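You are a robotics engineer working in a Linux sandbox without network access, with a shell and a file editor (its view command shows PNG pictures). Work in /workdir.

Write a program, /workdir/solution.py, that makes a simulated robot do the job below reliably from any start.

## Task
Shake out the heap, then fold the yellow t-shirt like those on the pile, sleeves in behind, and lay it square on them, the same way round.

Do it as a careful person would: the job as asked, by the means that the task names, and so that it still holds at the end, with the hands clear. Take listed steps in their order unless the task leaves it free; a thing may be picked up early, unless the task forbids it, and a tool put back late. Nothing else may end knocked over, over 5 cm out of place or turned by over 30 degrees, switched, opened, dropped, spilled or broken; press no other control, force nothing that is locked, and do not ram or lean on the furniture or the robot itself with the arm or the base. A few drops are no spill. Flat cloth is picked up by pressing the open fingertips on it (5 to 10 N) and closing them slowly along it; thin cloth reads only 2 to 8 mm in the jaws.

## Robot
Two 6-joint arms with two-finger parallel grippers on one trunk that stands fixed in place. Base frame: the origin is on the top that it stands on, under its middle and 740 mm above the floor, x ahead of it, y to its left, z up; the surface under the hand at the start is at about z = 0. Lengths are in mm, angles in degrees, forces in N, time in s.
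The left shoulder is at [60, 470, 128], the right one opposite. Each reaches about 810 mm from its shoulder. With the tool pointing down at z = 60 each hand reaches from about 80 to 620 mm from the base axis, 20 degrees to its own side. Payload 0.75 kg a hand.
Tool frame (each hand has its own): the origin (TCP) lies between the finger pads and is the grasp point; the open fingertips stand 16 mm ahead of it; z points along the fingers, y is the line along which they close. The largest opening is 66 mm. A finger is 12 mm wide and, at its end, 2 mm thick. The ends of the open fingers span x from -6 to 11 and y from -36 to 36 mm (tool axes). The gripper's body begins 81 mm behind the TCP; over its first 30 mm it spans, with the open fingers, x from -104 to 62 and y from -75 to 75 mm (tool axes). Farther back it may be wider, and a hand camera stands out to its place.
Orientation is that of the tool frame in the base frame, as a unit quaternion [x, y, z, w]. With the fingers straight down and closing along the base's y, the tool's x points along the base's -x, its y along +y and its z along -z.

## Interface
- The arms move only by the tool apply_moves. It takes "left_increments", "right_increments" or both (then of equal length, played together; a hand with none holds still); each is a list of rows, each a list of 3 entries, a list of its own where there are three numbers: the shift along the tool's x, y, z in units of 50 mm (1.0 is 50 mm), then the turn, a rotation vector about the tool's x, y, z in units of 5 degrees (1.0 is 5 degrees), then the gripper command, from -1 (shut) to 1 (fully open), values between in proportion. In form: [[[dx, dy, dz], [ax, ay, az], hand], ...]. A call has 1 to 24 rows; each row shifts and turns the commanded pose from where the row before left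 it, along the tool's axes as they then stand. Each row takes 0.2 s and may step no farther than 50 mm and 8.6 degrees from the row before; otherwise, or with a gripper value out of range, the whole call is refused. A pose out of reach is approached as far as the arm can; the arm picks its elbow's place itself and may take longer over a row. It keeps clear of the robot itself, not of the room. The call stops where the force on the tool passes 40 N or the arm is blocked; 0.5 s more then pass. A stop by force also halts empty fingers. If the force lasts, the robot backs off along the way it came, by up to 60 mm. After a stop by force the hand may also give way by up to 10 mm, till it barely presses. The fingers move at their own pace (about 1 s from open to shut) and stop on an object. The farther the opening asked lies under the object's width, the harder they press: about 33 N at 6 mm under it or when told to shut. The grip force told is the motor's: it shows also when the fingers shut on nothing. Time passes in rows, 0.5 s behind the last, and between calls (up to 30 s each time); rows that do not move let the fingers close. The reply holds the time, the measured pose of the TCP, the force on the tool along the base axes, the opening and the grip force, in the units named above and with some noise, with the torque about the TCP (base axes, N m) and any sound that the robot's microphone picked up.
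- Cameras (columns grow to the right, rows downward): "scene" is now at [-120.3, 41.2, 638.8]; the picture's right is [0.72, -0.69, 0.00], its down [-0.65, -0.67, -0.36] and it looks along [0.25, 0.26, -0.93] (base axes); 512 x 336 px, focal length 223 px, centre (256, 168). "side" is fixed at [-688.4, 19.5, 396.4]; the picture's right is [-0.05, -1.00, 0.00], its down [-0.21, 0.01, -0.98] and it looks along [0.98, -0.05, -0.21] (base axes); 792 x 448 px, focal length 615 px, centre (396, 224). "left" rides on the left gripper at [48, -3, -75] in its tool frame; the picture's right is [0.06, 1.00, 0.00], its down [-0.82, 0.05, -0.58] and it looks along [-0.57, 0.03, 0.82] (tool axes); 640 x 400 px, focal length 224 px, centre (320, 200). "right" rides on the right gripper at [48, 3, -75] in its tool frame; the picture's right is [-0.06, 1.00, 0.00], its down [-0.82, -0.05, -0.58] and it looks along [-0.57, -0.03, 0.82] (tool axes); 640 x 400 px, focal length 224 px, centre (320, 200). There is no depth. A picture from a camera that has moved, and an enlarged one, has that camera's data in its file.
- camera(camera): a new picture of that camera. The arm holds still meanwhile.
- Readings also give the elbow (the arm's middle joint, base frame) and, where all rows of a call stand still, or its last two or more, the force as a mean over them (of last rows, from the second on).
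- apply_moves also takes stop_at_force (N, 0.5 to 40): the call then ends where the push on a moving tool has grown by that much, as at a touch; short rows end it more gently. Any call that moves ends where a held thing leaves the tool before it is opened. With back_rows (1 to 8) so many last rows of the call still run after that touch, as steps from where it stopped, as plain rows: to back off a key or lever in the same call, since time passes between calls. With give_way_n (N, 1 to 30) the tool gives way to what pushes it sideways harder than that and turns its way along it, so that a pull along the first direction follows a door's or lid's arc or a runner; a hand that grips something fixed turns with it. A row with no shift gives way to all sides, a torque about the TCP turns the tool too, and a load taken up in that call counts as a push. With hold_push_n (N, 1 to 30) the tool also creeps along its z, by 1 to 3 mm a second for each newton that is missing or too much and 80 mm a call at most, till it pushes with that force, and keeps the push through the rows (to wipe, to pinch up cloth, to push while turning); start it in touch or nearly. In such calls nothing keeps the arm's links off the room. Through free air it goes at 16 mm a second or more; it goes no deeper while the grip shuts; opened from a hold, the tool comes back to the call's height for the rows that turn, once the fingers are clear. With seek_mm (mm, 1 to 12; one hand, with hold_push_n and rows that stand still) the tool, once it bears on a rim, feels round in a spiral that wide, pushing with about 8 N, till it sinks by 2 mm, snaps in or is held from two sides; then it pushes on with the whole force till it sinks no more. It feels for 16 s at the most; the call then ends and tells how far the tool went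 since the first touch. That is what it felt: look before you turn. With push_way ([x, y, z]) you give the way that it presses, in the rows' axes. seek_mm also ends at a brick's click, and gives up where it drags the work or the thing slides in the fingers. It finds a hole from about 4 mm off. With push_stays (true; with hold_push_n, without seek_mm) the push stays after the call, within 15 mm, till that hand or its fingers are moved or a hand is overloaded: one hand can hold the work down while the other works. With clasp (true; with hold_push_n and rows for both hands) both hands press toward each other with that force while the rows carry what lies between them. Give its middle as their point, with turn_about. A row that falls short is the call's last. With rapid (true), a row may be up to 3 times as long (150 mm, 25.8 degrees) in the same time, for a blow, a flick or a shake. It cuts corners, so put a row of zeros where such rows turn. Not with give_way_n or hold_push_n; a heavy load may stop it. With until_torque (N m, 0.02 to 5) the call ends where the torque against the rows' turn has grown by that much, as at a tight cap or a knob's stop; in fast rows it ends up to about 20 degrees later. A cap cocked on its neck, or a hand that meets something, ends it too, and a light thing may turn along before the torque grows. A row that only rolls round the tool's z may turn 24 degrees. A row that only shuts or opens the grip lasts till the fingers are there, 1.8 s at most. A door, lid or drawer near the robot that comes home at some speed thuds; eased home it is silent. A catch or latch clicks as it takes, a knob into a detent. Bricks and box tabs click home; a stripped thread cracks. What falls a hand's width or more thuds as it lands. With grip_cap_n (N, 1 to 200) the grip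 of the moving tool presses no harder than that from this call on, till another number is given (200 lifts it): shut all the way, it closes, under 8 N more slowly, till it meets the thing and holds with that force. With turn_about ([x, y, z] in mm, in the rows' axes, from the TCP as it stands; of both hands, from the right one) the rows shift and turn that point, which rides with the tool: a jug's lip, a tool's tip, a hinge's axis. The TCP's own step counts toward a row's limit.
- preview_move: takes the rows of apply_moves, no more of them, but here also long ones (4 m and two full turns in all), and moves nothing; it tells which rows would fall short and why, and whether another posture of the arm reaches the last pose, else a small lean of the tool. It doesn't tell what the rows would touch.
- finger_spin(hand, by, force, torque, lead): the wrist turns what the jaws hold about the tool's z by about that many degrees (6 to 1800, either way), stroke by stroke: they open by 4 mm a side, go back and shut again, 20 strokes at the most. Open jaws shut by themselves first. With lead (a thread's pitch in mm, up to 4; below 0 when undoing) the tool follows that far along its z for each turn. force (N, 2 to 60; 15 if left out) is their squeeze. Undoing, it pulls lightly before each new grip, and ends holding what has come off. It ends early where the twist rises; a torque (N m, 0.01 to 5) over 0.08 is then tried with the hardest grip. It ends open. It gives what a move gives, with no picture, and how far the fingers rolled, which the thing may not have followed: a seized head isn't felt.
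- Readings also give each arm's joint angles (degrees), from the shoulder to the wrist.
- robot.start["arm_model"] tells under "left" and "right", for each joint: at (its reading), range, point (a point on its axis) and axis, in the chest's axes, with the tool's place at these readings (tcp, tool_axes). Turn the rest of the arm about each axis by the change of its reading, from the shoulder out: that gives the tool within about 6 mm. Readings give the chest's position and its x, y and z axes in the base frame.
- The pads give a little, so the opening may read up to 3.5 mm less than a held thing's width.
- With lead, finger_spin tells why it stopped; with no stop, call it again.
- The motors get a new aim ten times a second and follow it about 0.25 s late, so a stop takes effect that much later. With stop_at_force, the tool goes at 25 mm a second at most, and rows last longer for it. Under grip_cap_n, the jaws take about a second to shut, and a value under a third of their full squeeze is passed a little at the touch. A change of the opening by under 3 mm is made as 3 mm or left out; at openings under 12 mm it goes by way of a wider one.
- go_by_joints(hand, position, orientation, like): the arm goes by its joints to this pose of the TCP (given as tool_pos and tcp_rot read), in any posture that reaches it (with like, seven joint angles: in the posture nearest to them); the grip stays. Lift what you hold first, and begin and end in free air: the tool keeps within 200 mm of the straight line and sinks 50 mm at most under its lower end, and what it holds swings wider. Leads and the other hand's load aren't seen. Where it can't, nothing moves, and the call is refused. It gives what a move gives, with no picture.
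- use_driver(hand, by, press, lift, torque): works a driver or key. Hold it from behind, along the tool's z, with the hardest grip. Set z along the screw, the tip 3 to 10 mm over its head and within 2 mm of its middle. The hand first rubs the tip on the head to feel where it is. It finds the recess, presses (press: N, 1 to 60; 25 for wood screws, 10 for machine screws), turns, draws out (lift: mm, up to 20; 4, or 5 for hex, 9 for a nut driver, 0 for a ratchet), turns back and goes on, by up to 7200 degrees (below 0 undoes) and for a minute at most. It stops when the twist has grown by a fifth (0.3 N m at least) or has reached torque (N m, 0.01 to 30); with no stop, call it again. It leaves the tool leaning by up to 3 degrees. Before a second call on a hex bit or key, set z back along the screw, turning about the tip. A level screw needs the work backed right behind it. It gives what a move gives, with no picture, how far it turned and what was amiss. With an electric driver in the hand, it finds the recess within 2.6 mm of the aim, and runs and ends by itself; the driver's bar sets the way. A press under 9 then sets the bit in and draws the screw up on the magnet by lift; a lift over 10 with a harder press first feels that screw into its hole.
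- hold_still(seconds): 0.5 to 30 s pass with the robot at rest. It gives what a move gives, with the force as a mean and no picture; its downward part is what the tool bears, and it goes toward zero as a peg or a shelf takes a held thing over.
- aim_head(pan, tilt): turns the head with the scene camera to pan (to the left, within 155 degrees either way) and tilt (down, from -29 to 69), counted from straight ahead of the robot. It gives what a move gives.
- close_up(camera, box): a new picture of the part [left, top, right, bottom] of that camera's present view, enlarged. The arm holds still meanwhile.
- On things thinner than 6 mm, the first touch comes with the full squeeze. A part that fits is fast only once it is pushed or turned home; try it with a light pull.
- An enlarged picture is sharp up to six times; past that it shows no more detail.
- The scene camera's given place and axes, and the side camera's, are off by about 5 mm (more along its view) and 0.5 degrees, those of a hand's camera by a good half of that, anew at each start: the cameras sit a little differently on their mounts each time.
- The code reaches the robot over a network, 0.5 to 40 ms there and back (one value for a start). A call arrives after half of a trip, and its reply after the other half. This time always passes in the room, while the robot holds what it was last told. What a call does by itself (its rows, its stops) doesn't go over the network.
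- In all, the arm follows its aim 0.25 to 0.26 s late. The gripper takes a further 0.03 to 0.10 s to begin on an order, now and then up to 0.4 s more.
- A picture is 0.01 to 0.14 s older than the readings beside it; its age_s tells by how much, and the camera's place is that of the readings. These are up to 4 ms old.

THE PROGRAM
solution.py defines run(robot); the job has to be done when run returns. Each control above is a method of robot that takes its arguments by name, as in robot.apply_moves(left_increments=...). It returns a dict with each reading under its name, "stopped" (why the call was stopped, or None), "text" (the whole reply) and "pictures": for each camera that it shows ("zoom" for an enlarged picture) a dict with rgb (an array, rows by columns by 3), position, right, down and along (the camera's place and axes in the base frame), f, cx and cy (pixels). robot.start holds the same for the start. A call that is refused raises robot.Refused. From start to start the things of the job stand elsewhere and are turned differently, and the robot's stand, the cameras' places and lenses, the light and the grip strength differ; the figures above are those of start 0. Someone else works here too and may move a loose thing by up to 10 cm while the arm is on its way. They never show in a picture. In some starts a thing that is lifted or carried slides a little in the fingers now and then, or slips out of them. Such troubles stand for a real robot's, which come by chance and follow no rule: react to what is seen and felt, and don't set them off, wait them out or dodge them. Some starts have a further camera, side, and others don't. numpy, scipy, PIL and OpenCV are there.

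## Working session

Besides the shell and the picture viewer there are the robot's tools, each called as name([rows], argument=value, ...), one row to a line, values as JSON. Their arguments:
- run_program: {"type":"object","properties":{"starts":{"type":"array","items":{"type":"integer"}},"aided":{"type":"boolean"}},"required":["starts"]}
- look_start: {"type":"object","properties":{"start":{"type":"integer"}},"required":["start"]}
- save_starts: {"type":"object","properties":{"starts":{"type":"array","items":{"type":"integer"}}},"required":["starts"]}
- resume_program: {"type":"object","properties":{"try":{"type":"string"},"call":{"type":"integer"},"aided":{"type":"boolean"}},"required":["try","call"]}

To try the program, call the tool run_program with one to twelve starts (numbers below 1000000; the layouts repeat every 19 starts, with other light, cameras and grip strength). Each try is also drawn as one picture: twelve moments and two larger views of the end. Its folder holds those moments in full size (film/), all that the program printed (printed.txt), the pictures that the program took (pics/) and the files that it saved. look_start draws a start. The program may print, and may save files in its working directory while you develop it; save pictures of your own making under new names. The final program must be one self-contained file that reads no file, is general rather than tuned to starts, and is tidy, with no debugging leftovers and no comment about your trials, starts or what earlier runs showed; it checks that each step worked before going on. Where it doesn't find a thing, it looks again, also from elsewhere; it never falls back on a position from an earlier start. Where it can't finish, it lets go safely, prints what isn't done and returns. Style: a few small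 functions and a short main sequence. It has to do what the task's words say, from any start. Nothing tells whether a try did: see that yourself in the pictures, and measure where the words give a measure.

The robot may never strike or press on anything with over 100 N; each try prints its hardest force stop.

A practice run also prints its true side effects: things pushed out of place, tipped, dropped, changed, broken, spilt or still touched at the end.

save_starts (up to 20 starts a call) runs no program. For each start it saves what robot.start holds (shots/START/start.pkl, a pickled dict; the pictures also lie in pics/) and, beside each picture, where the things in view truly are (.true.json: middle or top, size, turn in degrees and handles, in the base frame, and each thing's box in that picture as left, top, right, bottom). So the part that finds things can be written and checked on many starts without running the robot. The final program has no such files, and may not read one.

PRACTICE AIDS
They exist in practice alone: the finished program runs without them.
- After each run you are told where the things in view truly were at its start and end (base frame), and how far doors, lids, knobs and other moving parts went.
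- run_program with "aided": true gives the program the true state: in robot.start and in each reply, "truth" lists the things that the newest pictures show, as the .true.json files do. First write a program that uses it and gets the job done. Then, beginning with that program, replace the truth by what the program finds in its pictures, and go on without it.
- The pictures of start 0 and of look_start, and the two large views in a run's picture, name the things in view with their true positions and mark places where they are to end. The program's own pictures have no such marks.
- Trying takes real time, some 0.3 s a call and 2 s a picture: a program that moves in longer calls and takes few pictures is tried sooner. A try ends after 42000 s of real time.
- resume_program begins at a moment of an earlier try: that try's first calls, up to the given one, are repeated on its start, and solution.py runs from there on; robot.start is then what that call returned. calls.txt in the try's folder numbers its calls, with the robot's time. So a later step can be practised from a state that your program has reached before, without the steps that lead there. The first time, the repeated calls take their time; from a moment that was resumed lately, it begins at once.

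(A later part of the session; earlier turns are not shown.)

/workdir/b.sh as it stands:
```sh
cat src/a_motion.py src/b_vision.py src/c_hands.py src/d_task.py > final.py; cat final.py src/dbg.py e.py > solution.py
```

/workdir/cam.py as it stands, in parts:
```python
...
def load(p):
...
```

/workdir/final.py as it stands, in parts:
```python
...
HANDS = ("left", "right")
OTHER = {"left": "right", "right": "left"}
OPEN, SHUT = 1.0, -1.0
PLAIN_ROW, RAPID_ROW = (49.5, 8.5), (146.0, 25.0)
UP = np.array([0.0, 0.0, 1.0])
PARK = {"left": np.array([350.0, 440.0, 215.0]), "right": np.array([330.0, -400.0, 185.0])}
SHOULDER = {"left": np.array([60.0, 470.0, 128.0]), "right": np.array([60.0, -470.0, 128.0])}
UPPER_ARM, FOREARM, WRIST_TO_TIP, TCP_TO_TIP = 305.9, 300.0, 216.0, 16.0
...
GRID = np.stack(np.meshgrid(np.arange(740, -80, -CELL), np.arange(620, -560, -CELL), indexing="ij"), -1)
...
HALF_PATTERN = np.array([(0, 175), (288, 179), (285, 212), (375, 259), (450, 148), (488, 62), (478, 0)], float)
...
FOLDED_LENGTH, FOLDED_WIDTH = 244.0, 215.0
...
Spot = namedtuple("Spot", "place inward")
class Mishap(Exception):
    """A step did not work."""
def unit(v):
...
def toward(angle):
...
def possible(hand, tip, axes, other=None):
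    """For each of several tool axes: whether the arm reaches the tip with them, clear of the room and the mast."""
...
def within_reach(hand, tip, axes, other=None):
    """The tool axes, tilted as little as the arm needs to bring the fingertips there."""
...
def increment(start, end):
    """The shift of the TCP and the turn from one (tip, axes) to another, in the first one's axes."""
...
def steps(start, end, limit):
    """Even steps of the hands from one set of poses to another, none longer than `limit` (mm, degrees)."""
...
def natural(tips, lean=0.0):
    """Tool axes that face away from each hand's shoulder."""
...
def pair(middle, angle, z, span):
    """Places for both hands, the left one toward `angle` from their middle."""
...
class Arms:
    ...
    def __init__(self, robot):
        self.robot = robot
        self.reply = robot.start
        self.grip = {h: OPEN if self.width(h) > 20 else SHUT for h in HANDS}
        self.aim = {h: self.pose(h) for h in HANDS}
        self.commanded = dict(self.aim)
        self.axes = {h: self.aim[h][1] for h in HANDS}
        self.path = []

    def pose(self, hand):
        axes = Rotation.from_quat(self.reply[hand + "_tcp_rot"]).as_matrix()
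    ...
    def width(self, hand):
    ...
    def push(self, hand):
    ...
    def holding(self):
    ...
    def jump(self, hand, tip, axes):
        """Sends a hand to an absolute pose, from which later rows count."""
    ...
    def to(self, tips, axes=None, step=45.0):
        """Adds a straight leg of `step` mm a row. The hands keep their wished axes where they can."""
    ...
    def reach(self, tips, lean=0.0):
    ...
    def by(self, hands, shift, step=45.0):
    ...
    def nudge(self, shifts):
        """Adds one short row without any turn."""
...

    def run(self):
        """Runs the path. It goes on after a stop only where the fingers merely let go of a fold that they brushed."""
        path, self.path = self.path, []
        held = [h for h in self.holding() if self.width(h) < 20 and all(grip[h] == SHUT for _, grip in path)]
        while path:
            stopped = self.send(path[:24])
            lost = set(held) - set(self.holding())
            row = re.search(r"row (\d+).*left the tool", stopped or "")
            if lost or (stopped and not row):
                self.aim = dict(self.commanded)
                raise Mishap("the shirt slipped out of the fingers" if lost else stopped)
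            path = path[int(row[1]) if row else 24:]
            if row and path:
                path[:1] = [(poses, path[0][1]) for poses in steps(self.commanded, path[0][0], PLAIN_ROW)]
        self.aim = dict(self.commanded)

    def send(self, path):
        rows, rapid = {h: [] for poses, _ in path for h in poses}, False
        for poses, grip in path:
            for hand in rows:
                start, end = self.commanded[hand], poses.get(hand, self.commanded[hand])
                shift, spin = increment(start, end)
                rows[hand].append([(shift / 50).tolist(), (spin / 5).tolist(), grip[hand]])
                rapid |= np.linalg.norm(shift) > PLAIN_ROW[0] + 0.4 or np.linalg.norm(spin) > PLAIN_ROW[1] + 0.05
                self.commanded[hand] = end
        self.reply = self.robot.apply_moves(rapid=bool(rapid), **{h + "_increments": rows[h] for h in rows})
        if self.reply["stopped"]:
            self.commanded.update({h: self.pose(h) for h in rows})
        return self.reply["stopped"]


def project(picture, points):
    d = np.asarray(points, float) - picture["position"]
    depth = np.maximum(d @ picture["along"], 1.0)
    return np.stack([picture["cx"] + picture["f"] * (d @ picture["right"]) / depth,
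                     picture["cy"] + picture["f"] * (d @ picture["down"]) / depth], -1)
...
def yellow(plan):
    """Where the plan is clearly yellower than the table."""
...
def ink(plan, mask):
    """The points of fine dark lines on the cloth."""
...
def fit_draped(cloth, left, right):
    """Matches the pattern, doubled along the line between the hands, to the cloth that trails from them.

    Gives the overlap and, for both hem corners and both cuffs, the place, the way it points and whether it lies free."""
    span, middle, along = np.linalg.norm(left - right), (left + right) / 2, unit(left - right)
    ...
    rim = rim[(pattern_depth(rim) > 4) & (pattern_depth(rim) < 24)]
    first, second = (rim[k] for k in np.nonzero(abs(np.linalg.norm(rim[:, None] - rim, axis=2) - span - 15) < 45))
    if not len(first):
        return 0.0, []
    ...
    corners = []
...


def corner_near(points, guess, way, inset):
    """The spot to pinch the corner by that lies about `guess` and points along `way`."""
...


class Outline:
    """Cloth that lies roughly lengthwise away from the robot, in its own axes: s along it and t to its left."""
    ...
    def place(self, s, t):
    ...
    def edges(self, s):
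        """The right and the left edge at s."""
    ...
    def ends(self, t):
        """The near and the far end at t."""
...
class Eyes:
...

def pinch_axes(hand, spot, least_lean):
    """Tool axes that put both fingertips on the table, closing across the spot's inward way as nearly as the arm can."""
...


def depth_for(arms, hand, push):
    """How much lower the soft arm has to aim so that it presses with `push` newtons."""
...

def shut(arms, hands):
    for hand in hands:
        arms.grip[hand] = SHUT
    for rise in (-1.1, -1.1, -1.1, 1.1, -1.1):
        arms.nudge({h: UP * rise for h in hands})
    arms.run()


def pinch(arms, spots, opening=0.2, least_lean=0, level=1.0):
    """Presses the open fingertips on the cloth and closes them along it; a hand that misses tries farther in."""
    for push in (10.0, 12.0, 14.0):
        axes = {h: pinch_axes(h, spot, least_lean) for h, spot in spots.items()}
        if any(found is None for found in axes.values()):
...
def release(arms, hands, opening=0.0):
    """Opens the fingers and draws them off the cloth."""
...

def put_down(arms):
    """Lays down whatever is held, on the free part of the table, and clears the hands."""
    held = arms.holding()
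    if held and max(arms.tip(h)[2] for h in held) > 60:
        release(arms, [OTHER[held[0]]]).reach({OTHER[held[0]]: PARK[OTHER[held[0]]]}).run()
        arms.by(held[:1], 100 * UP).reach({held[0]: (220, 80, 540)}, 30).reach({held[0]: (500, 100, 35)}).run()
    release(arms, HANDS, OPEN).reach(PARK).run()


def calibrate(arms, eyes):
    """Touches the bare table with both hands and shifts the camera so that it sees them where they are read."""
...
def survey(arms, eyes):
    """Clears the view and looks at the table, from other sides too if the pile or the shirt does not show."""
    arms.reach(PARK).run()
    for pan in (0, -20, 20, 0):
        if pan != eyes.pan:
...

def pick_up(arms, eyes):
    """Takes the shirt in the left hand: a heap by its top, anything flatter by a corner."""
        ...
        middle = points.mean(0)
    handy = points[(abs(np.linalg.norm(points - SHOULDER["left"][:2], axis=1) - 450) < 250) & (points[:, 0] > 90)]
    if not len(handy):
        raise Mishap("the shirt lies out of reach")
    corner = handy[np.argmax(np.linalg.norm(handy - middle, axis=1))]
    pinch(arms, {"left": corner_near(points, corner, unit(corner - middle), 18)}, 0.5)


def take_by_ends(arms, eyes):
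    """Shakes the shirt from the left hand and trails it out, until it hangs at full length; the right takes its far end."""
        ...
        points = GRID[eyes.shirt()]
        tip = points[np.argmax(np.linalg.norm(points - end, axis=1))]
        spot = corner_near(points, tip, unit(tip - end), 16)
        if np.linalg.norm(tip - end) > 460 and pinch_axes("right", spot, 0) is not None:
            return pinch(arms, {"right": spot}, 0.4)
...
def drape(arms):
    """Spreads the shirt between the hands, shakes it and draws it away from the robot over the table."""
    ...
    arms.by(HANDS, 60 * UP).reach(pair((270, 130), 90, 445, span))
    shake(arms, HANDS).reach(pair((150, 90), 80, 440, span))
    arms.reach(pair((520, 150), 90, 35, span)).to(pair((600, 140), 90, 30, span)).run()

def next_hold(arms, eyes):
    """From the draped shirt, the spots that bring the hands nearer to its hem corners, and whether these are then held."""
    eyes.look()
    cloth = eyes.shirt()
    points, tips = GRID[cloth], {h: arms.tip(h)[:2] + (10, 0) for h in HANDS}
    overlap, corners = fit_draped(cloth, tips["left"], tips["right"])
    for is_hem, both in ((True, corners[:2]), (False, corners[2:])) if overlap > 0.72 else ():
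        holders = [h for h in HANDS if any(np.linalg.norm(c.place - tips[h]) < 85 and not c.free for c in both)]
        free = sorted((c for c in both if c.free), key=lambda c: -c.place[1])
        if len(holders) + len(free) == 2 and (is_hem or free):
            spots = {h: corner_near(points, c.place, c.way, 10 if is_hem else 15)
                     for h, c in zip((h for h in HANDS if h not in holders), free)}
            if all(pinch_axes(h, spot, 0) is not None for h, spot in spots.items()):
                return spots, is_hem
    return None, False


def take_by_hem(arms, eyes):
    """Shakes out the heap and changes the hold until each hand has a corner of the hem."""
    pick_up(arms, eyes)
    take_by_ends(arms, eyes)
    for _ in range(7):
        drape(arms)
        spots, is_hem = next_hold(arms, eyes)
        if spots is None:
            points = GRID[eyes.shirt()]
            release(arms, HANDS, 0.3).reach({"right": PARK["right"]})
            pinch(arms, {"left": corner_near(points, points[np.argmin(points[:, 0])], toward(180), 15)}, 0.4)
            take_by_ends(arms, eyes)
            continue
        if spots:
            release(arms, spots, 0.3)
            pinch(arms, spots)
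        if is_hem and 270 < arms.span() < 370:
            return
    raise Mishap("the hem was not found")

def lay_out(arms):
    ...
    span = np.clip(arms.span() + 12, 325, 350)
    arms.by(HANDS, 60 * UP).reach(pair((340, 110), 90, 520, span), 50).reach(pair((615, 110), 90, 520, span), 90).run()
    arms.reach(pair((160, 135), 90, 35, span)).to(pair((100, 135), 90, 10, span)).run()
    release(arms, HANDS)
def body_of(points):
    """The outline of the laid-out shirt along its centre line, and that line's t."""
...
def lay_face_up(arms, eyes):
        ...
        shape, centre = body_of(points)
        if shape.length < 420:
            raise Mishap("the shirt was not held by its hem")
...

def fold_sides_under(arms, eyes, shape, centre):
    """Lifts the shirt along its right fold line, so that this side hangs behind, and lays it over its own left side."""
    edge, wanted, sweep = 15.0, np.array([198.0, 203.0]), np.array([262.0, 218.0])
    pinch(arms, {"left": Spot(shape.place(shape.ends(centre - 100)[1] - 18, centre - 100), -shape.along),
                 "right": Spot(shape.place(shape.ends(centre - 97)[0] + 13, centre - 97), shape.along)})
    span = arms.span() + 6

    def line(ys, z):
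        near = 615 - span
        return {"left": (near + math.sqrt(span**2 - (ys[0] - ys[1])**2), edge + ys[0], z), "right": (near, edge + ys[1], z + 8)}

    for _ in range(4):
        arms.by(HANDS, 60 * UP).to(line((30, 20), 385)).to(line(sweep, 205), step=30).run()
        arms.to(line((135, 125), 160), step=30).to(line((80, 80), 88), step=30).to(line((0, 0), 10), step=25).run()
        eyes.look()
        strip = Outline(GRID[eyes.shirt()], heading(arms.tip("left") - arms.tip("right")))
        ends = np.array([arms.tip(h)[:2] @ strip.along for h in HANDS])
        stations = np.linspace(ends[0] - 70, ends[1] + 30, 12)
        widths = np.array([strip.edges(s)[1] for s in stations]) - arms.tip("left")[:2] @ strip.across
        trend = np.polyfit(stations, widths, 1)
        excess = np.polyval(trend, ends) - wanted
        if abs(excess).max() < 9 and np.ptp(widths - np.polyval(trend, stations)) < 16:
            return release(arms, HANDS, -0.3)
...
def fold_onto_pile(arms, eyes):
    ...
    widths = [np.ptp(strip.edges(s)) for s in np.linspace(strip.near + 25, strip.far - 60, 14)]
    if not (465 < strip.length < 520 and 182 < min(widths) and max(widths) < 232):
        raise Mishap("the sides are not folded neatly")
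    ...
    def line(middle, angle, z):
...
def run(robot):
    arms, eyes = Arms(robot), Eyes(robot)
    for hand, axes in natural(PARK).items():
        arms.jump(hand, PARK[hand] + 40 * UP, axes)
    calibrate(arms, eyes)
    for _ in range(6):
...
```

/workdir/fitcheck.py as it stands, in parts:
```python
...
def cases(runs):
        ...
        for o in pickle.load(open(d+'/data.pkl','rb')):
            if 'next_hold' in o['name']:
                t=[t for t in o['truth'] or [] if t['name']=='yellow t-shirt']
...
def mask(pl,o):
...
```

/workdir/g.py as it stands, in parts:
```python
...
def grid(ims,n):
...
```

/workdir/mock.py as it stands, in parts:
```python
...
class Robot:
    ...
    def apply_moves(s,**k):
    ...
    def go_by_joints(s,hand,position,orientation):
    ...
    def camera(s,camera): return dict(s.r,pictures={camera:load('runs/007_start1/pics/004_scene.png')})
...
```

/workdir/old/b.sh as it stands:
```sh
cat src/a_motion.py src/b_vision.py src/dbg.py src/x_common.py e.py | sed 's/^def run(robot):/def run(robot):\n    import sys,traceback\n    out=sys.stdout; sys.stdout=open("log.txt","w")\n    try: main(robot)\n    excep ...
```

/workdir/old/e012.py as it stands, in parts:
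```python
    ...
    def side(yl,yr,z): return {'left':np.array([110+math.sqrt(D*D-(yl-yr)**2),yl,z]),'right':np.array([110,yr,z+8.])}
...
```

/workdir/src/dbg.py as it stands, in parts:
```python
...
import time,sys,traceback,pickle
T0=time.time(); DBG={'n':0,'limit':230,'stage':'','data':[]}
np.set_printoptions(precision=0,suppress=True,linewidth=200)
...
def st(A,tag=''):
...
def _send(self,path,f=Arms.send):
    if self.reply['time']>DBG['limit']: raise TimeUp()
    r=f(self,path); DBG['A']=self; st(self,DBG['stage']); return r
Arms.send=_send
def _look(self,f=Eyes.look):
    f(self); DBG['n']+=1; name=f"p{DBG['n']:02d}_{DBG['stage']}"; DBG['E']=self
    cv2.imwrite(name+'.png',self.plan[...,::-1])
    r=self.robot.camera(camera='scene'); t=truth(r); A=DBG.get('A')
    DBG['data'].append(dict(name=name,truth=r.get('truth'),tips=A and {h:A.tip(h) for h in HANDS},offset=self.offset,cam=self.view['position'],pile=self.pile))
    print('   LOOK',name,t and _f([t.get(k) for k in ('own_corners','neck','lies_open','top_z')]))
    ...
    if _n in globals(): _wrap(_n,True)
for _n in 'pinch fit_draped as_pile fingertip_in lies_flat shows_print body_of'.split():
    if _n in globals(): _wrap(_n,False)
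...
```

```bash
cd /workdir && echo > e.py && cat > /tmp/n.py <<'EOF'
import sys; sys.path.insert(0,'/workdir')
from fitcheck import *
np.set_printoptions(precision=0,suppress=True,linewidth=200)
ims=[]
for s in (0,4,5,7,8,9,17,18):
    D=pickle.load(open(f'runs/019_start{s}/data.pkl','rb'))
    for i,o in enumerate(D):
        if 'fold_sides' in o['name'] and 'lay_face' in D[i-1]['name']:
            pl=cv2.imread(f"runs/019_start{s}/{o['name']}.png")[...,::-1].copy(); m=yellow(pl)&(GRID[...,1]>-40); P=GRID[m]
            t=[t for t in o['truth'] if t['name']=='yellow t-shirt'][0]
            print(s,'L',np.array([P[abs(P[:,0]-x)<4][:,1].max(initial=0) for x in (170,220,270,320,370,420,460,590,610)]),'R',np.array([P[abs(P[:,0]-x)<4][:,1].min(initial=999) for x in (400,450,500,550)]),'hem',np.array(t['own_corners'])[:2,:2].ravel(),'neck',t['neck'][:2],'tips',o['tips']['left'][:2],o['tips']['right'][:2],o['offset'][:2])
            ims.append(cv2.resize(pl[30:320,170:340,::-1],None,fx=1.25,fy=1.25))
cv2.imwrite('v/a.png',grid(ims,9))
EOF
python3 /tmp/n.py; grep -h -E 'shows_print|lies_flat|body_of|> change|lay_face_up \[' runs/019_start{3,7}/log.txt | tr '\n' ';'; python3 sh.py 019 3,7 '*lay_face*,*change*' 0.7 8; cp v/a.png v/b.png; python3 /tmp/n.py >/dev/null
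```

```text
0 L [188. 194. 200. 206. 210. 210. 208.   0. 200.] R [6. 6. 6. 8.] hem [206.  90. 169.  53.] neck [640.0, 96.0] tips [617.  22.] [158.  14.] [ 0. -1.]
4 L [212. 214. 214. 214. 212. 210. 210.   0. 204.] R [ 0.  0. -2. -2.] hem [144. 160. 159.  58.] neck [628.0, 104.0] tips [617.  21.] [162.  15.] [-3. -2.]
5 L [214. 214. 212. 210. 206. 204. 200. 194. 194.] R [14. 16. 18. 16.] hem [133. 182. 156.  58.] neck [624.0, 119.0] tips [619.  20.] [159.  14.] [-9. -8.]
7 L [204. 212. 216. 220. 222. 216. 216.  58. 204.] R [10. 10.  8.  4.] hem [181. 135. 182. 101.] neck [641.0, 117.0] tips [617.  21.] [170.  14.] [-2. -6.]
8 L [222. 222. 220. 220. 218. 214. 212.   0. 206.] R [ 8. 10. 12. 14.] hem [150. 175. 166.  39.] neck [632.0, 113.0] tips [617.  23.] [157.  12.] [-10.   7.]
9 L [206. 212. 218. 224. 226. 222. 216. 202. 200.] R [10. 12. 12. 32.] hem [179. 138. 172.  62.] neck [637.0, 111.0] tips [616.  21.] [173.   9.] [6. 1.]
17 L [212. 214. 210. 208. 206. 202. 200.  84.   0.] R [12. 14. 18. 20.] hem [145. 165. 159.  65.] neck [618.0, 127.0] tips [618.  23.] [161.  13.] [-13.   2.]
17 L [220. 218. 216. 214. 212. 212. 208.  24.   0.] R [ 6.  8. 12. 16.] hem [146. 167. 148.  27.] neck [624.0, 92.0] tips [619.  20.] [165.  13.] [-13.   2.]
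18 L [206. 212. 212. 212. 212. 210. 208.   0. 206.] R [ 8.  8. 10. 10.] hem [148. 157. 182.  68.] neck [632.0, 103.0] tips [618.  22.] [161.  18.] [-3. -5.]
   LOOK p08_lay_face_up [[[115 298 2] [94 -39 13] [474 -72 5] [391 310 1.00]] [556 164 2] 0.88 44];  = body_of [<a=4 97..571 L=474> 126];  = shows_print True;  = lies_flat False;  = body_of [<a=4 97..571 L=474> 126];   LOOK p09_lay_face_up [[[104 300 1.00] [94 -30 12] [463 -40 1.00] [380 312 1.00]] [550 185 2] 0.87 39];  = body_of [<a=6 101..572 L=471> 124];  = shows_print True;  = lies_flat False;  = body_of [<a=6 101..572 L=471> 124];   LOOK p10_lay_face_up [[[107 302 2] [98 -28 6] [454 -45 1.00] [378 311 1.00]] [544 176 2] 0.86 38];  = body_of [<a=5 94..561 L=467> 129];  = shows_print True;  = lies_flat False;  = body_of [<a=5 94..561 L=467> 129];   LOOK p06_lay_face_up [[[90 309 7] [94 -38 10] [434 -63 5] [461 281 1.00]] [561 137 2] 0.92 27];  = body_of [<a=-1 88..566 L=478> 133];  = shows_print True;  = lies_flat True;  = lay_face_up [<a=-1 88..566 L=478> 133];   LOOK p14_lay_face_up [[[484 -52 2] [471 239 2] [95 305 4] [109 -44 7]] [105 49 8] 0.67 38];  = body_of [<a=-8 60..487 L=427> 133];  = shows_print False;  = body_of [<a=-8 60..487 L=427> 133];> change_hands t= 192.7;   LOOK p16_lay_face_up [[[356 365 2] [440 19 8] [88 -63 29] [39 293 13]] [165 164 15] 0.66 36];  = body_of [<a=-6 -8..435 L=443> 166];  = shows_print False;  = body_of [<a=-6 -8..435 L=443> 166];7
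```

View /workdir/v/a.png

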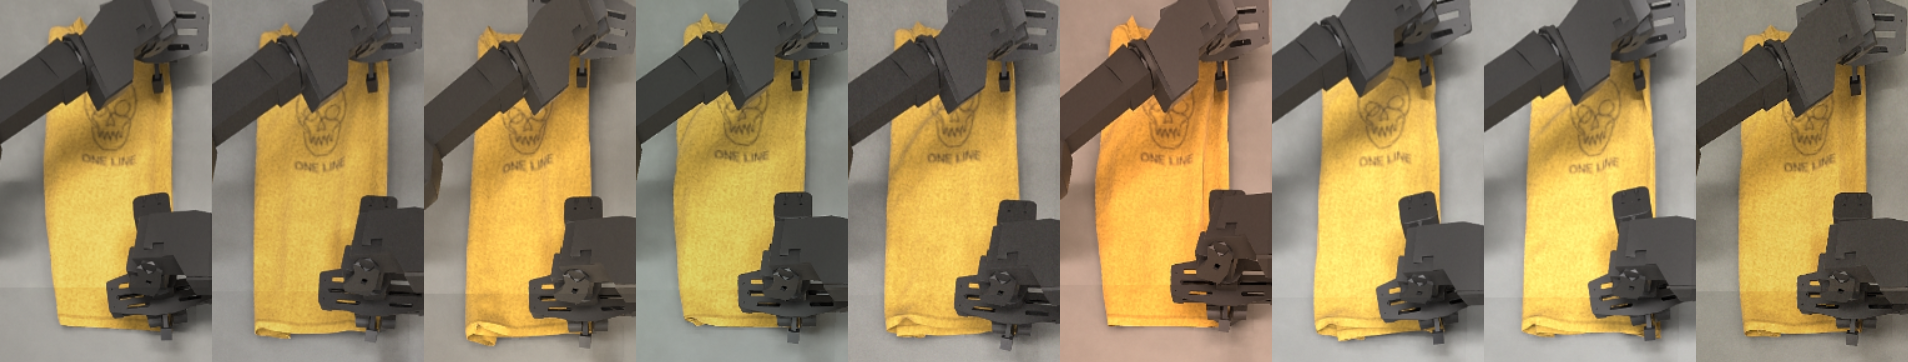

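View /workdir/v/b.png

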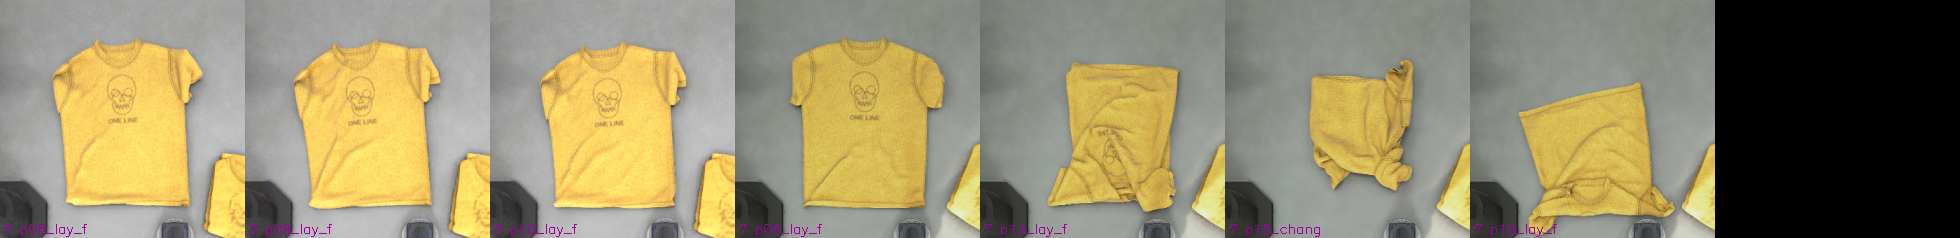

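```bash
cd /workdir && cat > /tmp/o.py <<'EOF'
import sys,re; sys.path.insert(0,'/workdir')
from fitcheck import *
np.set_printoptions(precision=2,suppress=True,linewidth=200)
X=[];Y=[];ims=[]
def collar_of(shape,centre):
    ts=np.arange(-112,113,8.); top=np.interp(abs(ts),HALF_PATTERN[:3:-1,1],HALF_PATTERN[:3:-1,0]); best=[]
    for c in centre+np.arange(-36,37,2.):
        d=np.array([shape.s[abs(shape.t-c-t)<3].max(initial=0) for t in ts])-top
        best.append((np.abs(d-np.polyval(np.polyfit(ts,d,1),ts)).mean(),c))
    return min(best)
for s in (0,3,4,5,7,8,9,17,18):
    D=pickle.load(open(f'runs/019_start{s}/data.pkl','rb')); L=open(f'runs/019_start{s}/log.txt').read().split('\n')
    for i,o in enumerate(D):
        pl=cv2.imread(f"runs/019_start{s}/{o['name']}.png")[...,::-1].copy()
        if 'fold_sides' in o['name']:
            k=[j for j,l in enumerate(L) if o['name'] in l][0]
            m=re.findall(r'\| [lr] \(([^)]*)\)',L[k-2]); sw=[float(x.split(',')[1])-15 for x in m]
            P=GRID[yellow(pl)&(GRID[...,1]>-40)]
            if 240<sw[0]<370 and float(m[0].split(',')[2])<200: X.append([sw[0]-262,sw[1]-218,1]); Y.append([P[abs(P[:,0]-x)<4][:,1].max(initial=0) for x in (195,300,430)])
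        if 'lay_face' in o['name']:
            m=mask(pl,o); sh,c=body_of(GRID[m]); t=[t for t in o['truth'] if t['name']=='yellow t-shirt'][0]
            if t['lies_open']<.8: continue
            M=ink(pl,m); S,T=M@sh.along-sh.near,M@sh.across-c; k=(S>240)&(S<400)&(abs(T)<60)
            inked=np.histogram2d(S,T,bins=(10,6),range=((240,400),(-48,48)))[0]>1
            r,cc=collar_of(sh,c)
            print(s,o['name'][:3],'a %.0f'%sh.angle,'neck-c %.0f'%(np.array(t['neck'][:2])@sh.across-c),'hem-c %.0f'%(np.array(t['own_corners'])[:2,:2].mean(0)@sh.across-c),'collar-c %.0f res %.1f'%(cc-c,r),'ink %.2f mid %.0f'%(inked.mean(),np.percentile(T[k],[5,95]).mean() if k.any() else 0),'fold line',np.ptp(sh.ends(c-100)).round(),'L %.0f'%sh.length,t['lies_open'])
            im=pl[...,::-1].copy(); px=lambda q:tuple(np.int32((GRID[0,0]-q[:2])[::-1]/2))
            cv2.line(im,px(sh.place(sh.near,c)),px(sh.place(sh.far,c)),(255,0,0)); cv2.circle(im,px(sh.place(sh.far-10,cc)),3,(0,0,255),-1); ims.append(im[65:200,140:360])
X,Y=np.array(X),np.array(Y); K=np.linalg.lstsq(X,Y,rcond=None)[0]; print(len(X),K,(Y-X@K).std(0))
cv2.imwrite('v/a.png',cv2.resize(grid(ims,5),None,fx=1.4,fy=1.4))
EOF
python3 /tmp/o.py
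```

```text
0 p08 a 1 neck-c -3 hem-c 0 collar-c -2 res 1.9 ink 0.68 mid 2 fold line 476.0 L 480 0.93
0 p16 a 6 neck-c -206 hem-c 203 collar-c 36 res 20.5 ink 0.10 mid -30 fold line 416.0 L 467 0.81
3 p08 a 4 neck-c 1 hem-c -4 collar-c 2 res 2.5 ink 0.67 mid 0 fold line 466.0 L 474 0.88
3 p09 a 6 neck-c 1 hem-c -0 collar-c 4 res 2.6 ink 0.67 mid 4 fold line 466.0 L 471 0.87
3 p10 a 5 neck-c 2 hem-c -1 collar-c 4 res 2.4 ink 0.67 mid 3 fold line 465.0 L 467 0.86
4 p09 a 2 neck-c -3 hem-c 8 collar-c -2 res 3.1 ink 0.73 mid -2 fold line 476.0 L 483 0.9
5 p06 a -4 neck-c 0 hem-c 3 collar-c 0 res 1.8 ink 0.78 mid 1 fold line 477.0 L 490 0.93
7 p06 a -1 neck-c 10 hem-c 3 collar-c 8 res 2.0 ink 0.72 mid 3 fold line 468.0 L 478 0.92
8 p06 a -1 neck-c 6 hem-c 0 collar-c 6 res 1.7 ink 0.72 mid 6 fold line 480.0 L 493 0.93
8 p15 a -1 neck-c 3 hem-c 0 collar-c 0 res 1.9 ink 0.00 mid 0 fold line 482.0 L 489 0.93
9 p07 a 4 neck-c 2 hem-c 13 collar-c 4 res 2.0 ink 0.52 mid 2 fold line 466.0 L 475 0.88
9 p16 a -1 neck-c -1 hem-c 2 collar-c -8 res 2.3 ink 0.00 mid 0 fold line 468.0 L 478 0.91
17 p08 a 2 neck-c -2 hem-c -3 collar-c -4 res 2.2 ink 0.67 mid 4 fold line 471.0 L 484 0.92
17 p16 a 1 neck-c -21 hem-c -5 collar-c -4 res 6.0 ink 0.67 mid 3 fold line 464.0 L 474 0.85
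18 p08 a -1 neck-c 2 hem-c -2 collar-c 0 res 2.1 ink 0.72 mid -0 fold line 474.0 L 491 0.93
25 [[ -0.11   0.11   0.26]
 [  0.14   0.22   0.17]
 [211.38 214.95 211.39]] [6.97 4.44 4.49]
```

View /workdir/v/a.png

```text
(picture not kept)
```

```bash
cd /workdir && python3 - <<'EOF'
import pickle
D=pickle.load(open('runs/019_start18/data.pkl','rb'))
print([t for o in D if 'p09' in o['name'] for t in o['truth'] if t['name']=='yellow t-shirt'])
EOF
cat > ed.py <<'EOF'
def sub(f,*pairs):
    p='/workdir/src/'+f+'.py'; s=open(p).read()
    for a,b in zip(pairs[::2],pairs[1::2]):
        assert s.count(a)==1,(s.count(a),a); s=s.replace(a,b)
    open(p,'w').write(s)
def func(f,name,new,indent=''):
    """replace a whole def"""
    import re
    p='/workdir/src/'+f+'.py'; s=open(p).read()
    i=s.index(f'\n{indent}def {name}(')+1
    m=re.search(r'\n\n+(?= {0,%d}\S)'%len(indent),s[i:])
    j=i+m.start() if m else len(s.rstrip('\n'))
    open(p,'w').write(s[:i]+new.strip('\n')+s[j:] if new else s[:i]+s[j:].lstrip('\n'))
EOF
python3 - <<'EOF'
import sys; sys.path.insert(0,'/workdir')
from ed import *
func('a_motion','run','''
    def run(self):
        """Runs the path. It goes on after a row that fell short, or where the fingers let go of a fold that they only brushed."""
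        path, self.path = self.path, []
        held = {h for h in self.holding() if self.width(h) < 20 and all(grip[h] == SHUT for _, grip in path)}
        trouble, breaks = None, 0
        while path and not trouble:
            trouble, done = self.send(path[:24])
            path = path[done:]
            if path and done < 24:
                breaks += 1
                trouble = trouble or ("the way is out of reach" if breaks > 12 else None)
                path[:1] = [(poses, path[0][1]) for poses in steps(self.commanded, path[0][0], PLAIN_ROW)]
            if not held <= set(self.holding()):
                trouble = "the shirt slipped out of the fingers"
        self.aim = dict(self.commanded)
        if trouble:
            self.axes = {h: self.aim[h][1] for h in HANDS}
            raise Mishap(trouble)
''','    ')
func('a_motion','send','''
    def send(self, path):
        """Runs one call; gives what stopped it, if anything, and the number of rows done."""
        rows, rapid = {h: [] for poses, _ in path for h in poses}, False
        for poses, grip in path:
            for hand in rows:
                start, end = self.commanded[hand], poses.get(hand, self.commanded[hand])
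                shift, spin = increment(start, end)
                rows[hand].append([(shift / 50).tolist(), (spin / 5).tolist(), grip[hand]])
                rapid |= np.linalg.norm(shift) > PLAIN_ROW[0] + 0.4 or np.linalg.norm(spin) > PLAIN_ROW[1] + 0.05
                self.commanded[hand] = end
        self.reply = self.robot.apply_moves(rapid=bool(rapid), **{h + "_increments": rows[h] for h in rows})
        stopped = self.reply["stopped"]
        row = re.search(r"row (\\d+).*left the tool", stopped) if stopped else re.search(r"out of reach.*?row (\\d+)", self.reply["text"])
        if stopped or row:
            self.commanded.update({h: self.pose(h) for h in rows})
            self.adrift = True
        return (None, int(row[1])) if row else (stopped, len(path))
''','    ')
func('a_motion','jump','''
    def park(self):
        """Clears the table. After a stop the commanded poses are known only roughly, so they are set anew there."""
        self.reach(PARK).run()
        for hand, axes in natural(PARK).items() if self.adrift else ():
            self.reply = self.robot.go_by_joints(hand=hand, position=(PARK[hand] - TCP_TO_TIP * axes[:, 2]).tolist(),
                                                 orientation=Rotation.from_matrix(axes).as_quat().tolist())
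            self.aim[hand] = self.commanded[hand] = self.pose(hand) if self.reply["stopped"] else (PARK[hand], axes)
        self.adrift = False
''','    ')
sub('a_motion','''        self.path = []

''','''        self.path, self.adrift = [], True

''')
sub('b_vision','- span - 15) < 45))','- span) < 55))')
func('c_hands','depth_for','''
def stiffness(arms, hand):
    """How much harder the soft arm presses for each millimetre that it aims lower."""
    return 950.0 / np.linalg.norm((arms.tip(hand) - SHOULDER[hand])[:2])


def depth_for(arms, hand, push):
    """How much lower to aim so as to press with `push` newtons."""
    return np.clip((push - arms.push(hand)) / stiffness(arms, hand), -6, 12) + (2.5 if arms.push(hand) < 5.5 else 0)
''')
func('c_hands','shut','''
def shut(arms, hands):
    """Shuts the fingers. Should they jam on the table, the hands rise a little and go on shutting."""
    arms.grip.update({h: SHUT for h in hands})
    for rises in ((-1.1, 1.1, -1.1, 1.1, -1.1), (1.5, -1.1, 1.1, -1.1, 1.1)):
        for rise in rises:
            arms.nudge({h: UP * rise for h in hands})
        try:
            return arms.run()
        except Mishap:
            continue
''')
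sub('c_hands','for push in (10.0, 12.0, 14.0):','for push in (10.5, 13.0, 15.0):')
func('c_hands','put_down','''
def put_down(arms):
    """Lays down whatever is held, on the free part of the table, and clears the hands."""
    held = [h for h in arms.holding() if arms.tip(h)[2] > 60]
    if held:
        hand, other = held[0], OTHER[held[0]]
        release(arms, [other]).reach({other: PARK[other]}).run()
        arms.by([hand], 100 * UP).reach({hand: (220, 80, 540)}, 30).reach({hand: (500, 100, 35)}).run()
    release(arms, HANDS, OPEN).park()
''')
sub('d_task','''    arms.reach(PARK).run()
    for pan''','''    arms.park()
    for pan''','''    arms.reach(PARK).run()
    eyes.look()''','''    arms.park()
    eyes.look()''',
'''    for hand, axes in natural(PARK).items():
        arms.jump(hand, PARK[hand] + 40 * UP, axes)
''','''    arms.park()
''',
'''    handy = points[(abs(np.linalg.norm(points - SHOULDER["left"][:2], axis=1) - 450) < 250) & (points[:, 0] > 90)]
    if not len(handy):
        raise Mishap("the shirt lies out of reach")
    corner = handy[np.argmax(np.linalg.norm(handy - middle, axis=1))]
    pinch(arms, {"left": corner_near(points, corner, unit(corner - middle), 18)}, 0.5)
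''','''    pinch(arms, {"left": farthest_corner(points, middle)}, 0.5)
''',
'''def pick_up(''','''def farthest_corner(points, origin):
    """The spot at the corner farthest from `origin` that the left hand can pinch."""
    rest = points
    while len(rest):
        corner = rest[np.argmax(np.linalg.norm(rest - origin, axis=1))]
        spot = spot_at(points, corner, 16)
        if pinch_axes("left", spot) is not None:
            return spot
        rest = rest[np.linalg.norm(rest - corner, axis=1) > 90]
    raise Mishap("the shirt lies out of reach")


def pick_up(''',
'''        tip = points[np.argmax(np.linalg.norm(points - end, axis=1))]
        spot = corner_near(points, tip, unit(tip - end), 16)
        if np.linalg.norm(tip - end) > 460 and pinch_axes("right", spot, 0) is not None:''','''        spot = farthest_corner(points, end)
        if np.linalg.norm(spot.place - end) > 445 and pinch_axes("right", spot) is not None:''',
'pair((150, 90), 80, 440, span)','pair((160, 75), 78, 440, span)',
'corner_near(points, points[np.argmin(points[:, 0])], toward(180), 15)','farthest_corner(points, (1500, 140))',
'pair((340, 110), 90, 520, span), 50).reach(pair((615, 110), 90, 520, span), 90)','pair((340, 120), 90, 520, span), 50).reach(pair((610, 120), 90, 515, span), 90)',
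'pair((160, 135), 90, 35, span)).to(pair((100, 135), 90, 10, span))','pair((160, 126), 90, 35, span)).to(pair((100, 126), 90, 10, span))')
sub('c_hands','def pinch_axes(hand, spot, least_lean):','def pinch_axes(hand, spot, least_lean=0):')
func('b_vision','corner_near','''
def spot_at(points, corner, inset):
    inward = unit(points[np.linalg.norm(points - corner, axis=1) < 50].mean(0) - corner)
    return Spot(corner + inset * inward, inward)


def corner_near(points, guess, way, inset):
    """The spot to pinch the corner by that lies about `guess` and points along `way`."""
    corner = points[np.argmax(points @ way - 0.3 * np.linalg.norm(points - guess, axis=1))]
    if np.linalg.norm(corner - guess) > 130:
        raise Mishap("a corner of the shirt is not where it should be")
    return spot_at(points, corner, inset)
''')
func('d_task','next_hold','''
def next_hold(arms, eyes):
    """Where to take the draped shirt next: by both hem corners, by its second cuff or, if neither shows, nowhere."""
    eyes.look()
    cloth = eyes.shirt()
    points, tips = GRID[cloth], {h: arms.tip(h)[:2] + (10, 0) for h in HANDS}
    overlap, corners = fit_draped(cloth, tips["left"], tips["right"])
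    if overlap < 0.86:
        return {}
    hem, cuffs = sorted(corners[:2], key=lambda c: -c.place[1]), sorted(corners[2:], key=lambda c: c.free)
    on_cuff = [h for h in HANDS if any(np.linalg.norm(cuff.place - tips[h]) < 85 for cuff in cuffs)]
    spots = {}
    if hem[0].free and hem[1].free:
        spots = {h: corner_near(points, corner.place, corner.way, 10) for h, corner in zip(HANDS, hem)}
    elif len(on_cuff) == 1 and cuffs[1].free:
        spots = {OTHER[on_cuff[0]]: corner_near(points, cuffs[1].place, cuffs[1].way, 15)}
    return spots if all(pinch_axes(h, spot) is not None for h, spot in spots.items()) else {}
''')
func('d_task','take_by_hem','''
def take_by_hem(arms, eyes):
    """Shakes out the heap and changes the hold until each hand has a corner of the hem."""
    pick_up(arms, eyes)
    take_by_ends(arms, eyes)
    for _ in range(7):
        drape(arms)
        spots = next_hold(arms, eyes)
        release(arms, spots or HANDS, 0.3)
        if spots:
            pinch(arms, spots)
            if len(spots) == 2 and 250 < arms.span() < 370:
                return
        else:
            arms.reach({"right": PARK["right"]})
            pinch(arms, {"left": farthest_corner(GRID[eyes.shirt()], (1500, 140))}, 0.4)
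            take_by_ends(arms, eyes)
    raise Mishap("the hem was not found")
''')
func('d_task','lies_flat','''
def collar_of(shape, centre):
    """The t of the collar's middle, and by how much the far edge differs from the pattern's there."""
    ts = np.arange(-112.0, 113.0, 8.0)
    neckline = np.interp(abs(ts), HALF_PATTERN[:3:-1, 1], HALF_PATTERN[:3:-1, 0])
    fits = []
    for middle in centre + np.arange(-30.0, 31.0, 2.0):
        gaps = [shape.s[abs(shape.t - middle - t) < 3].max(initial=0) for t in ts] - neckline
        fits.append((abs(gaps - np.polyval(np.polyfit(ts, gaps, 1), ts)).mean(), middle))
    return min(fits)[::-1]


def lies_flat(shape, centre):
    widths = [np.ptp(shape.edges(shape.near + s)) for s in range(50, 231, 20)]
    return 315 < min(widths) and max(widths) < 385 and 455 < np.ptp(shape.ends(centre - 100)) < 505 and collar_of(shape, centre)[1] < 4.5
''')
sub('d_task','if shape.length < 420:','if shape.length < 420 or collar_of(shape, centre)[1] > 12:')
func('d_task','fold_sides_under','''
def fold_sides_under(arms, eyes, shape, centre):
    """Lifts the shirt along its right fold line, so that this side hangs behind, and lays it over its own left side."""
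    shoulder, hem = collar_of(shape, centre)[0] - 100, centre - 97
    pinch(arms, {"left": Spot(shape.place(shape.ends(shoulder)[1] - 18, shoulder), -shape.along),
                 "right": Spot(shape.place(shape.ends(hem)[0] + 13, hem), shape.along)})
    span, sweep = arms.span() + 6, np.array([275.0, 222.0])

    def line(ys, z):
        near = 615 - span
        return {"left": (near + math.sqrt(span**2 - (ys[0] - ys[1])**2), 15 + ys[0], z), "right": (near, 15 + ys[1], z + 8)}

    for tolerance in (10, 12, 16):
        arms.by(HANDS, 60 * UP).to(line((30, 20), 385)).to(line(sweep, 205), step=30).run()
        arms.to(line((135, 125), 160), step=30).to(line((80, 80), 88), step=30).to(line((0, 0), 10), step=25).run()
        eyes.look()
        excess = np.ptp(Outline(GRID[eyes.shirt()], 0.0).edges(428)) - (FOLDED_WIDTH - 7)
        if abs(excess) < tolerance:
            return release(arms, HANDS, -0.3)
        sweep = sweep - np.clip(2.2 * excess, -45, 45)
    raise Mishap("the sides did not fold to the pile's width")
''')
sub('d_task','182 < min(widths) and max(widths) < 232','175 < min(widths) and max(widths) < 232')
sub('dbg',"'limit':230","'limit':165","lies_flat shows_print","lies_flat collar_of shows_print",
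"def _look(","""def _edges(self,s,f=Outline.edges):
    r=f(self,s)
    if DBG['stage'].startswith('fold'): print('w%.0f:%.0f'%(s,np.ptp(r)),end=' ')
    return r
Outline.edges=_edges
def _look(""",
"    r=f(self,path); DBG['A']=self; st(self,DBG['stage']); return r","""    r=f(self,path); DBG['A']=self; st(self,DBG['stage'])
    if 'out of reach' in self.reply.get('text',''): print('  !! short',re.search('out of reach.*',self.reply['text'])[0][45:])
    if DBG['stage']=='fold_onto_pile' and self.holding():
        DBG['k']=DBG.get('k',0)+1
        for c in HANDS+(('side',) if 'side' in self.robot.start['pictures'] else ()):
            q=self.robot.camera(camera=c); cv2.imwrite(f"x{DBG['k']}_{c}.png",q['pictures'][c]['rgb'][...,::-1])
    return r""")
EOF
sh b.sh; for p in 7 0; do timeout 300 python3 mock2.py $p; tail -1 /tmp/mk/log.txt; grep -E '!! [^j]|Mishap|Starting' /tmp/mk/log.txt | cut -c1-120; done
cat > /tmp/p.py <<'EOF'
import sys; sys.path.insert(0,'/workdir')
from fitcheck import *
class A:
    def tip(s,h): return o['tips'][h]
class E:
    def look(s): pass
    def shirt(s): return mask(pl,o)
for name,pl,o,t in cases(sys.argv[1].split(',')):
    sp=next_hold(A(),E()); C=np.array(t['own_corners'])[:,:2]
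    lab=lambda p:'HHSS'[np.argmin(np.linalg.norm(C-p[:2],axis=1))]+'%d'%np.linalg.norm(C-p[:2],axis=1).min()
    print(name,*[lab(o['tips'][h]) for h in HANDS],'->',*[h[0]+':'+lab(s.place) for h,s in sp.items()],end=' | ')
for D in (450,500,552,570): print([possible(h,p,within_reach(h,p,natural({h:p})[h])[None])[0] for h,p in pair((160,75),78,440,D).items()])
EOF
python3 /tmp/p.py 019
```

```text
[{'name': 'yellow t-shirt', 'centre': [411.0, 105.0, 7.0], 'corners': [[148.0, 200.0, 13.0], [152.0, 18.0, 4.0], [634.0, 19.0, 13.0], [619.0, 197.0, 8.0]], 'top_z': 27.0, 'own_corners': [[148.0, 157.0, 2.0], [182.0, 68.0, 9.0], [560.0, 149.0, 11.0], [508.0, 50.0, 1.0]], 'lies_open': 0.53, 'neck': [632.0, 103.0, 2.0]}]
The shirt lies folded on the pile.
The shirt lies folded on the pile.
0/05 S13 S10 -> l:H9 r:H11 | 0/06 H14 S8 -> l:S13 | 0/07 S9 S9 -> l:H9 r:H7 | 0/15 H20 S22 -> | 1/05 S12 S7 -> l:H2 r:H4 | 1/06 H14 S5 -> l:S9 | 2/05 S17 S4 -> l:H5 r:H5 | 2/06 S16 H6 -> r:S11 | 2/07 S15 S11 -> l:H4 r:H2 | 3/05 S12 S3 -> l:H12 r:H6 | 3/06 H14 S2 -> l:S11 | 3/07 S10 S2 -> l:H19 r:H10 | 4/05 S5 H11 -> | 4/07 H13 S12 -> l:S18 | 4/08 S12 S11 -> l:H11 r:H4 | 4/16 H39 S10 -> l:S13 | 4/17 S11 S9 -> l:H18 r:H9 | 5/05 S20 S6 -> l:H10 r:H10 | 5/13 H57 S7 -> l:S40 | 5/14 S42 S7 -> l:H10 r:H8 | 5/17 S34 S7 -> l:H10 r:H6 | 7/05 S4 S8 -> l:H12 r:H4 | 7/13 H63 S11 -> | 8/05 S8 S4 -> l:H0 r:H3 | 8/13 H34 S13 -> l:S13 | 8/14 S3 S14 -> l:H5 r:H5 | 9/05 S14 H8 -> r:S15 | 9/06 S11 S7 -> l:H9 r:H6 | 9/14 H25 S11 -> l:S17 | 9/15 S12 S11 -> l:H2 r:H11 | 11/05 S6 S4 -> l:H11 r:H2 | 11/06 H11 S4 -> l:S12 | 17/05 S9 S9 -> l:H7 r:H0 | 17/06 H5 S6 -> l:S13 | 17/07 S7 S9 -> l:H8 r:H6 | 17/15 S186 H9 -> | 18/05 S1 S2 -> l:H5 r:H2 | 18/06 H5 S0 -> l:S14 | 18/07 S10 S1 -> l:H9 r:H10 | 18/15 H56 S220 -> | 18/17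 S2 S13 -> l:H4 r:H6 | [np.True_, np.True_]
[np.True_, np.True_]
[np.True_, np.True_]
[np.True_, np.True_]
```

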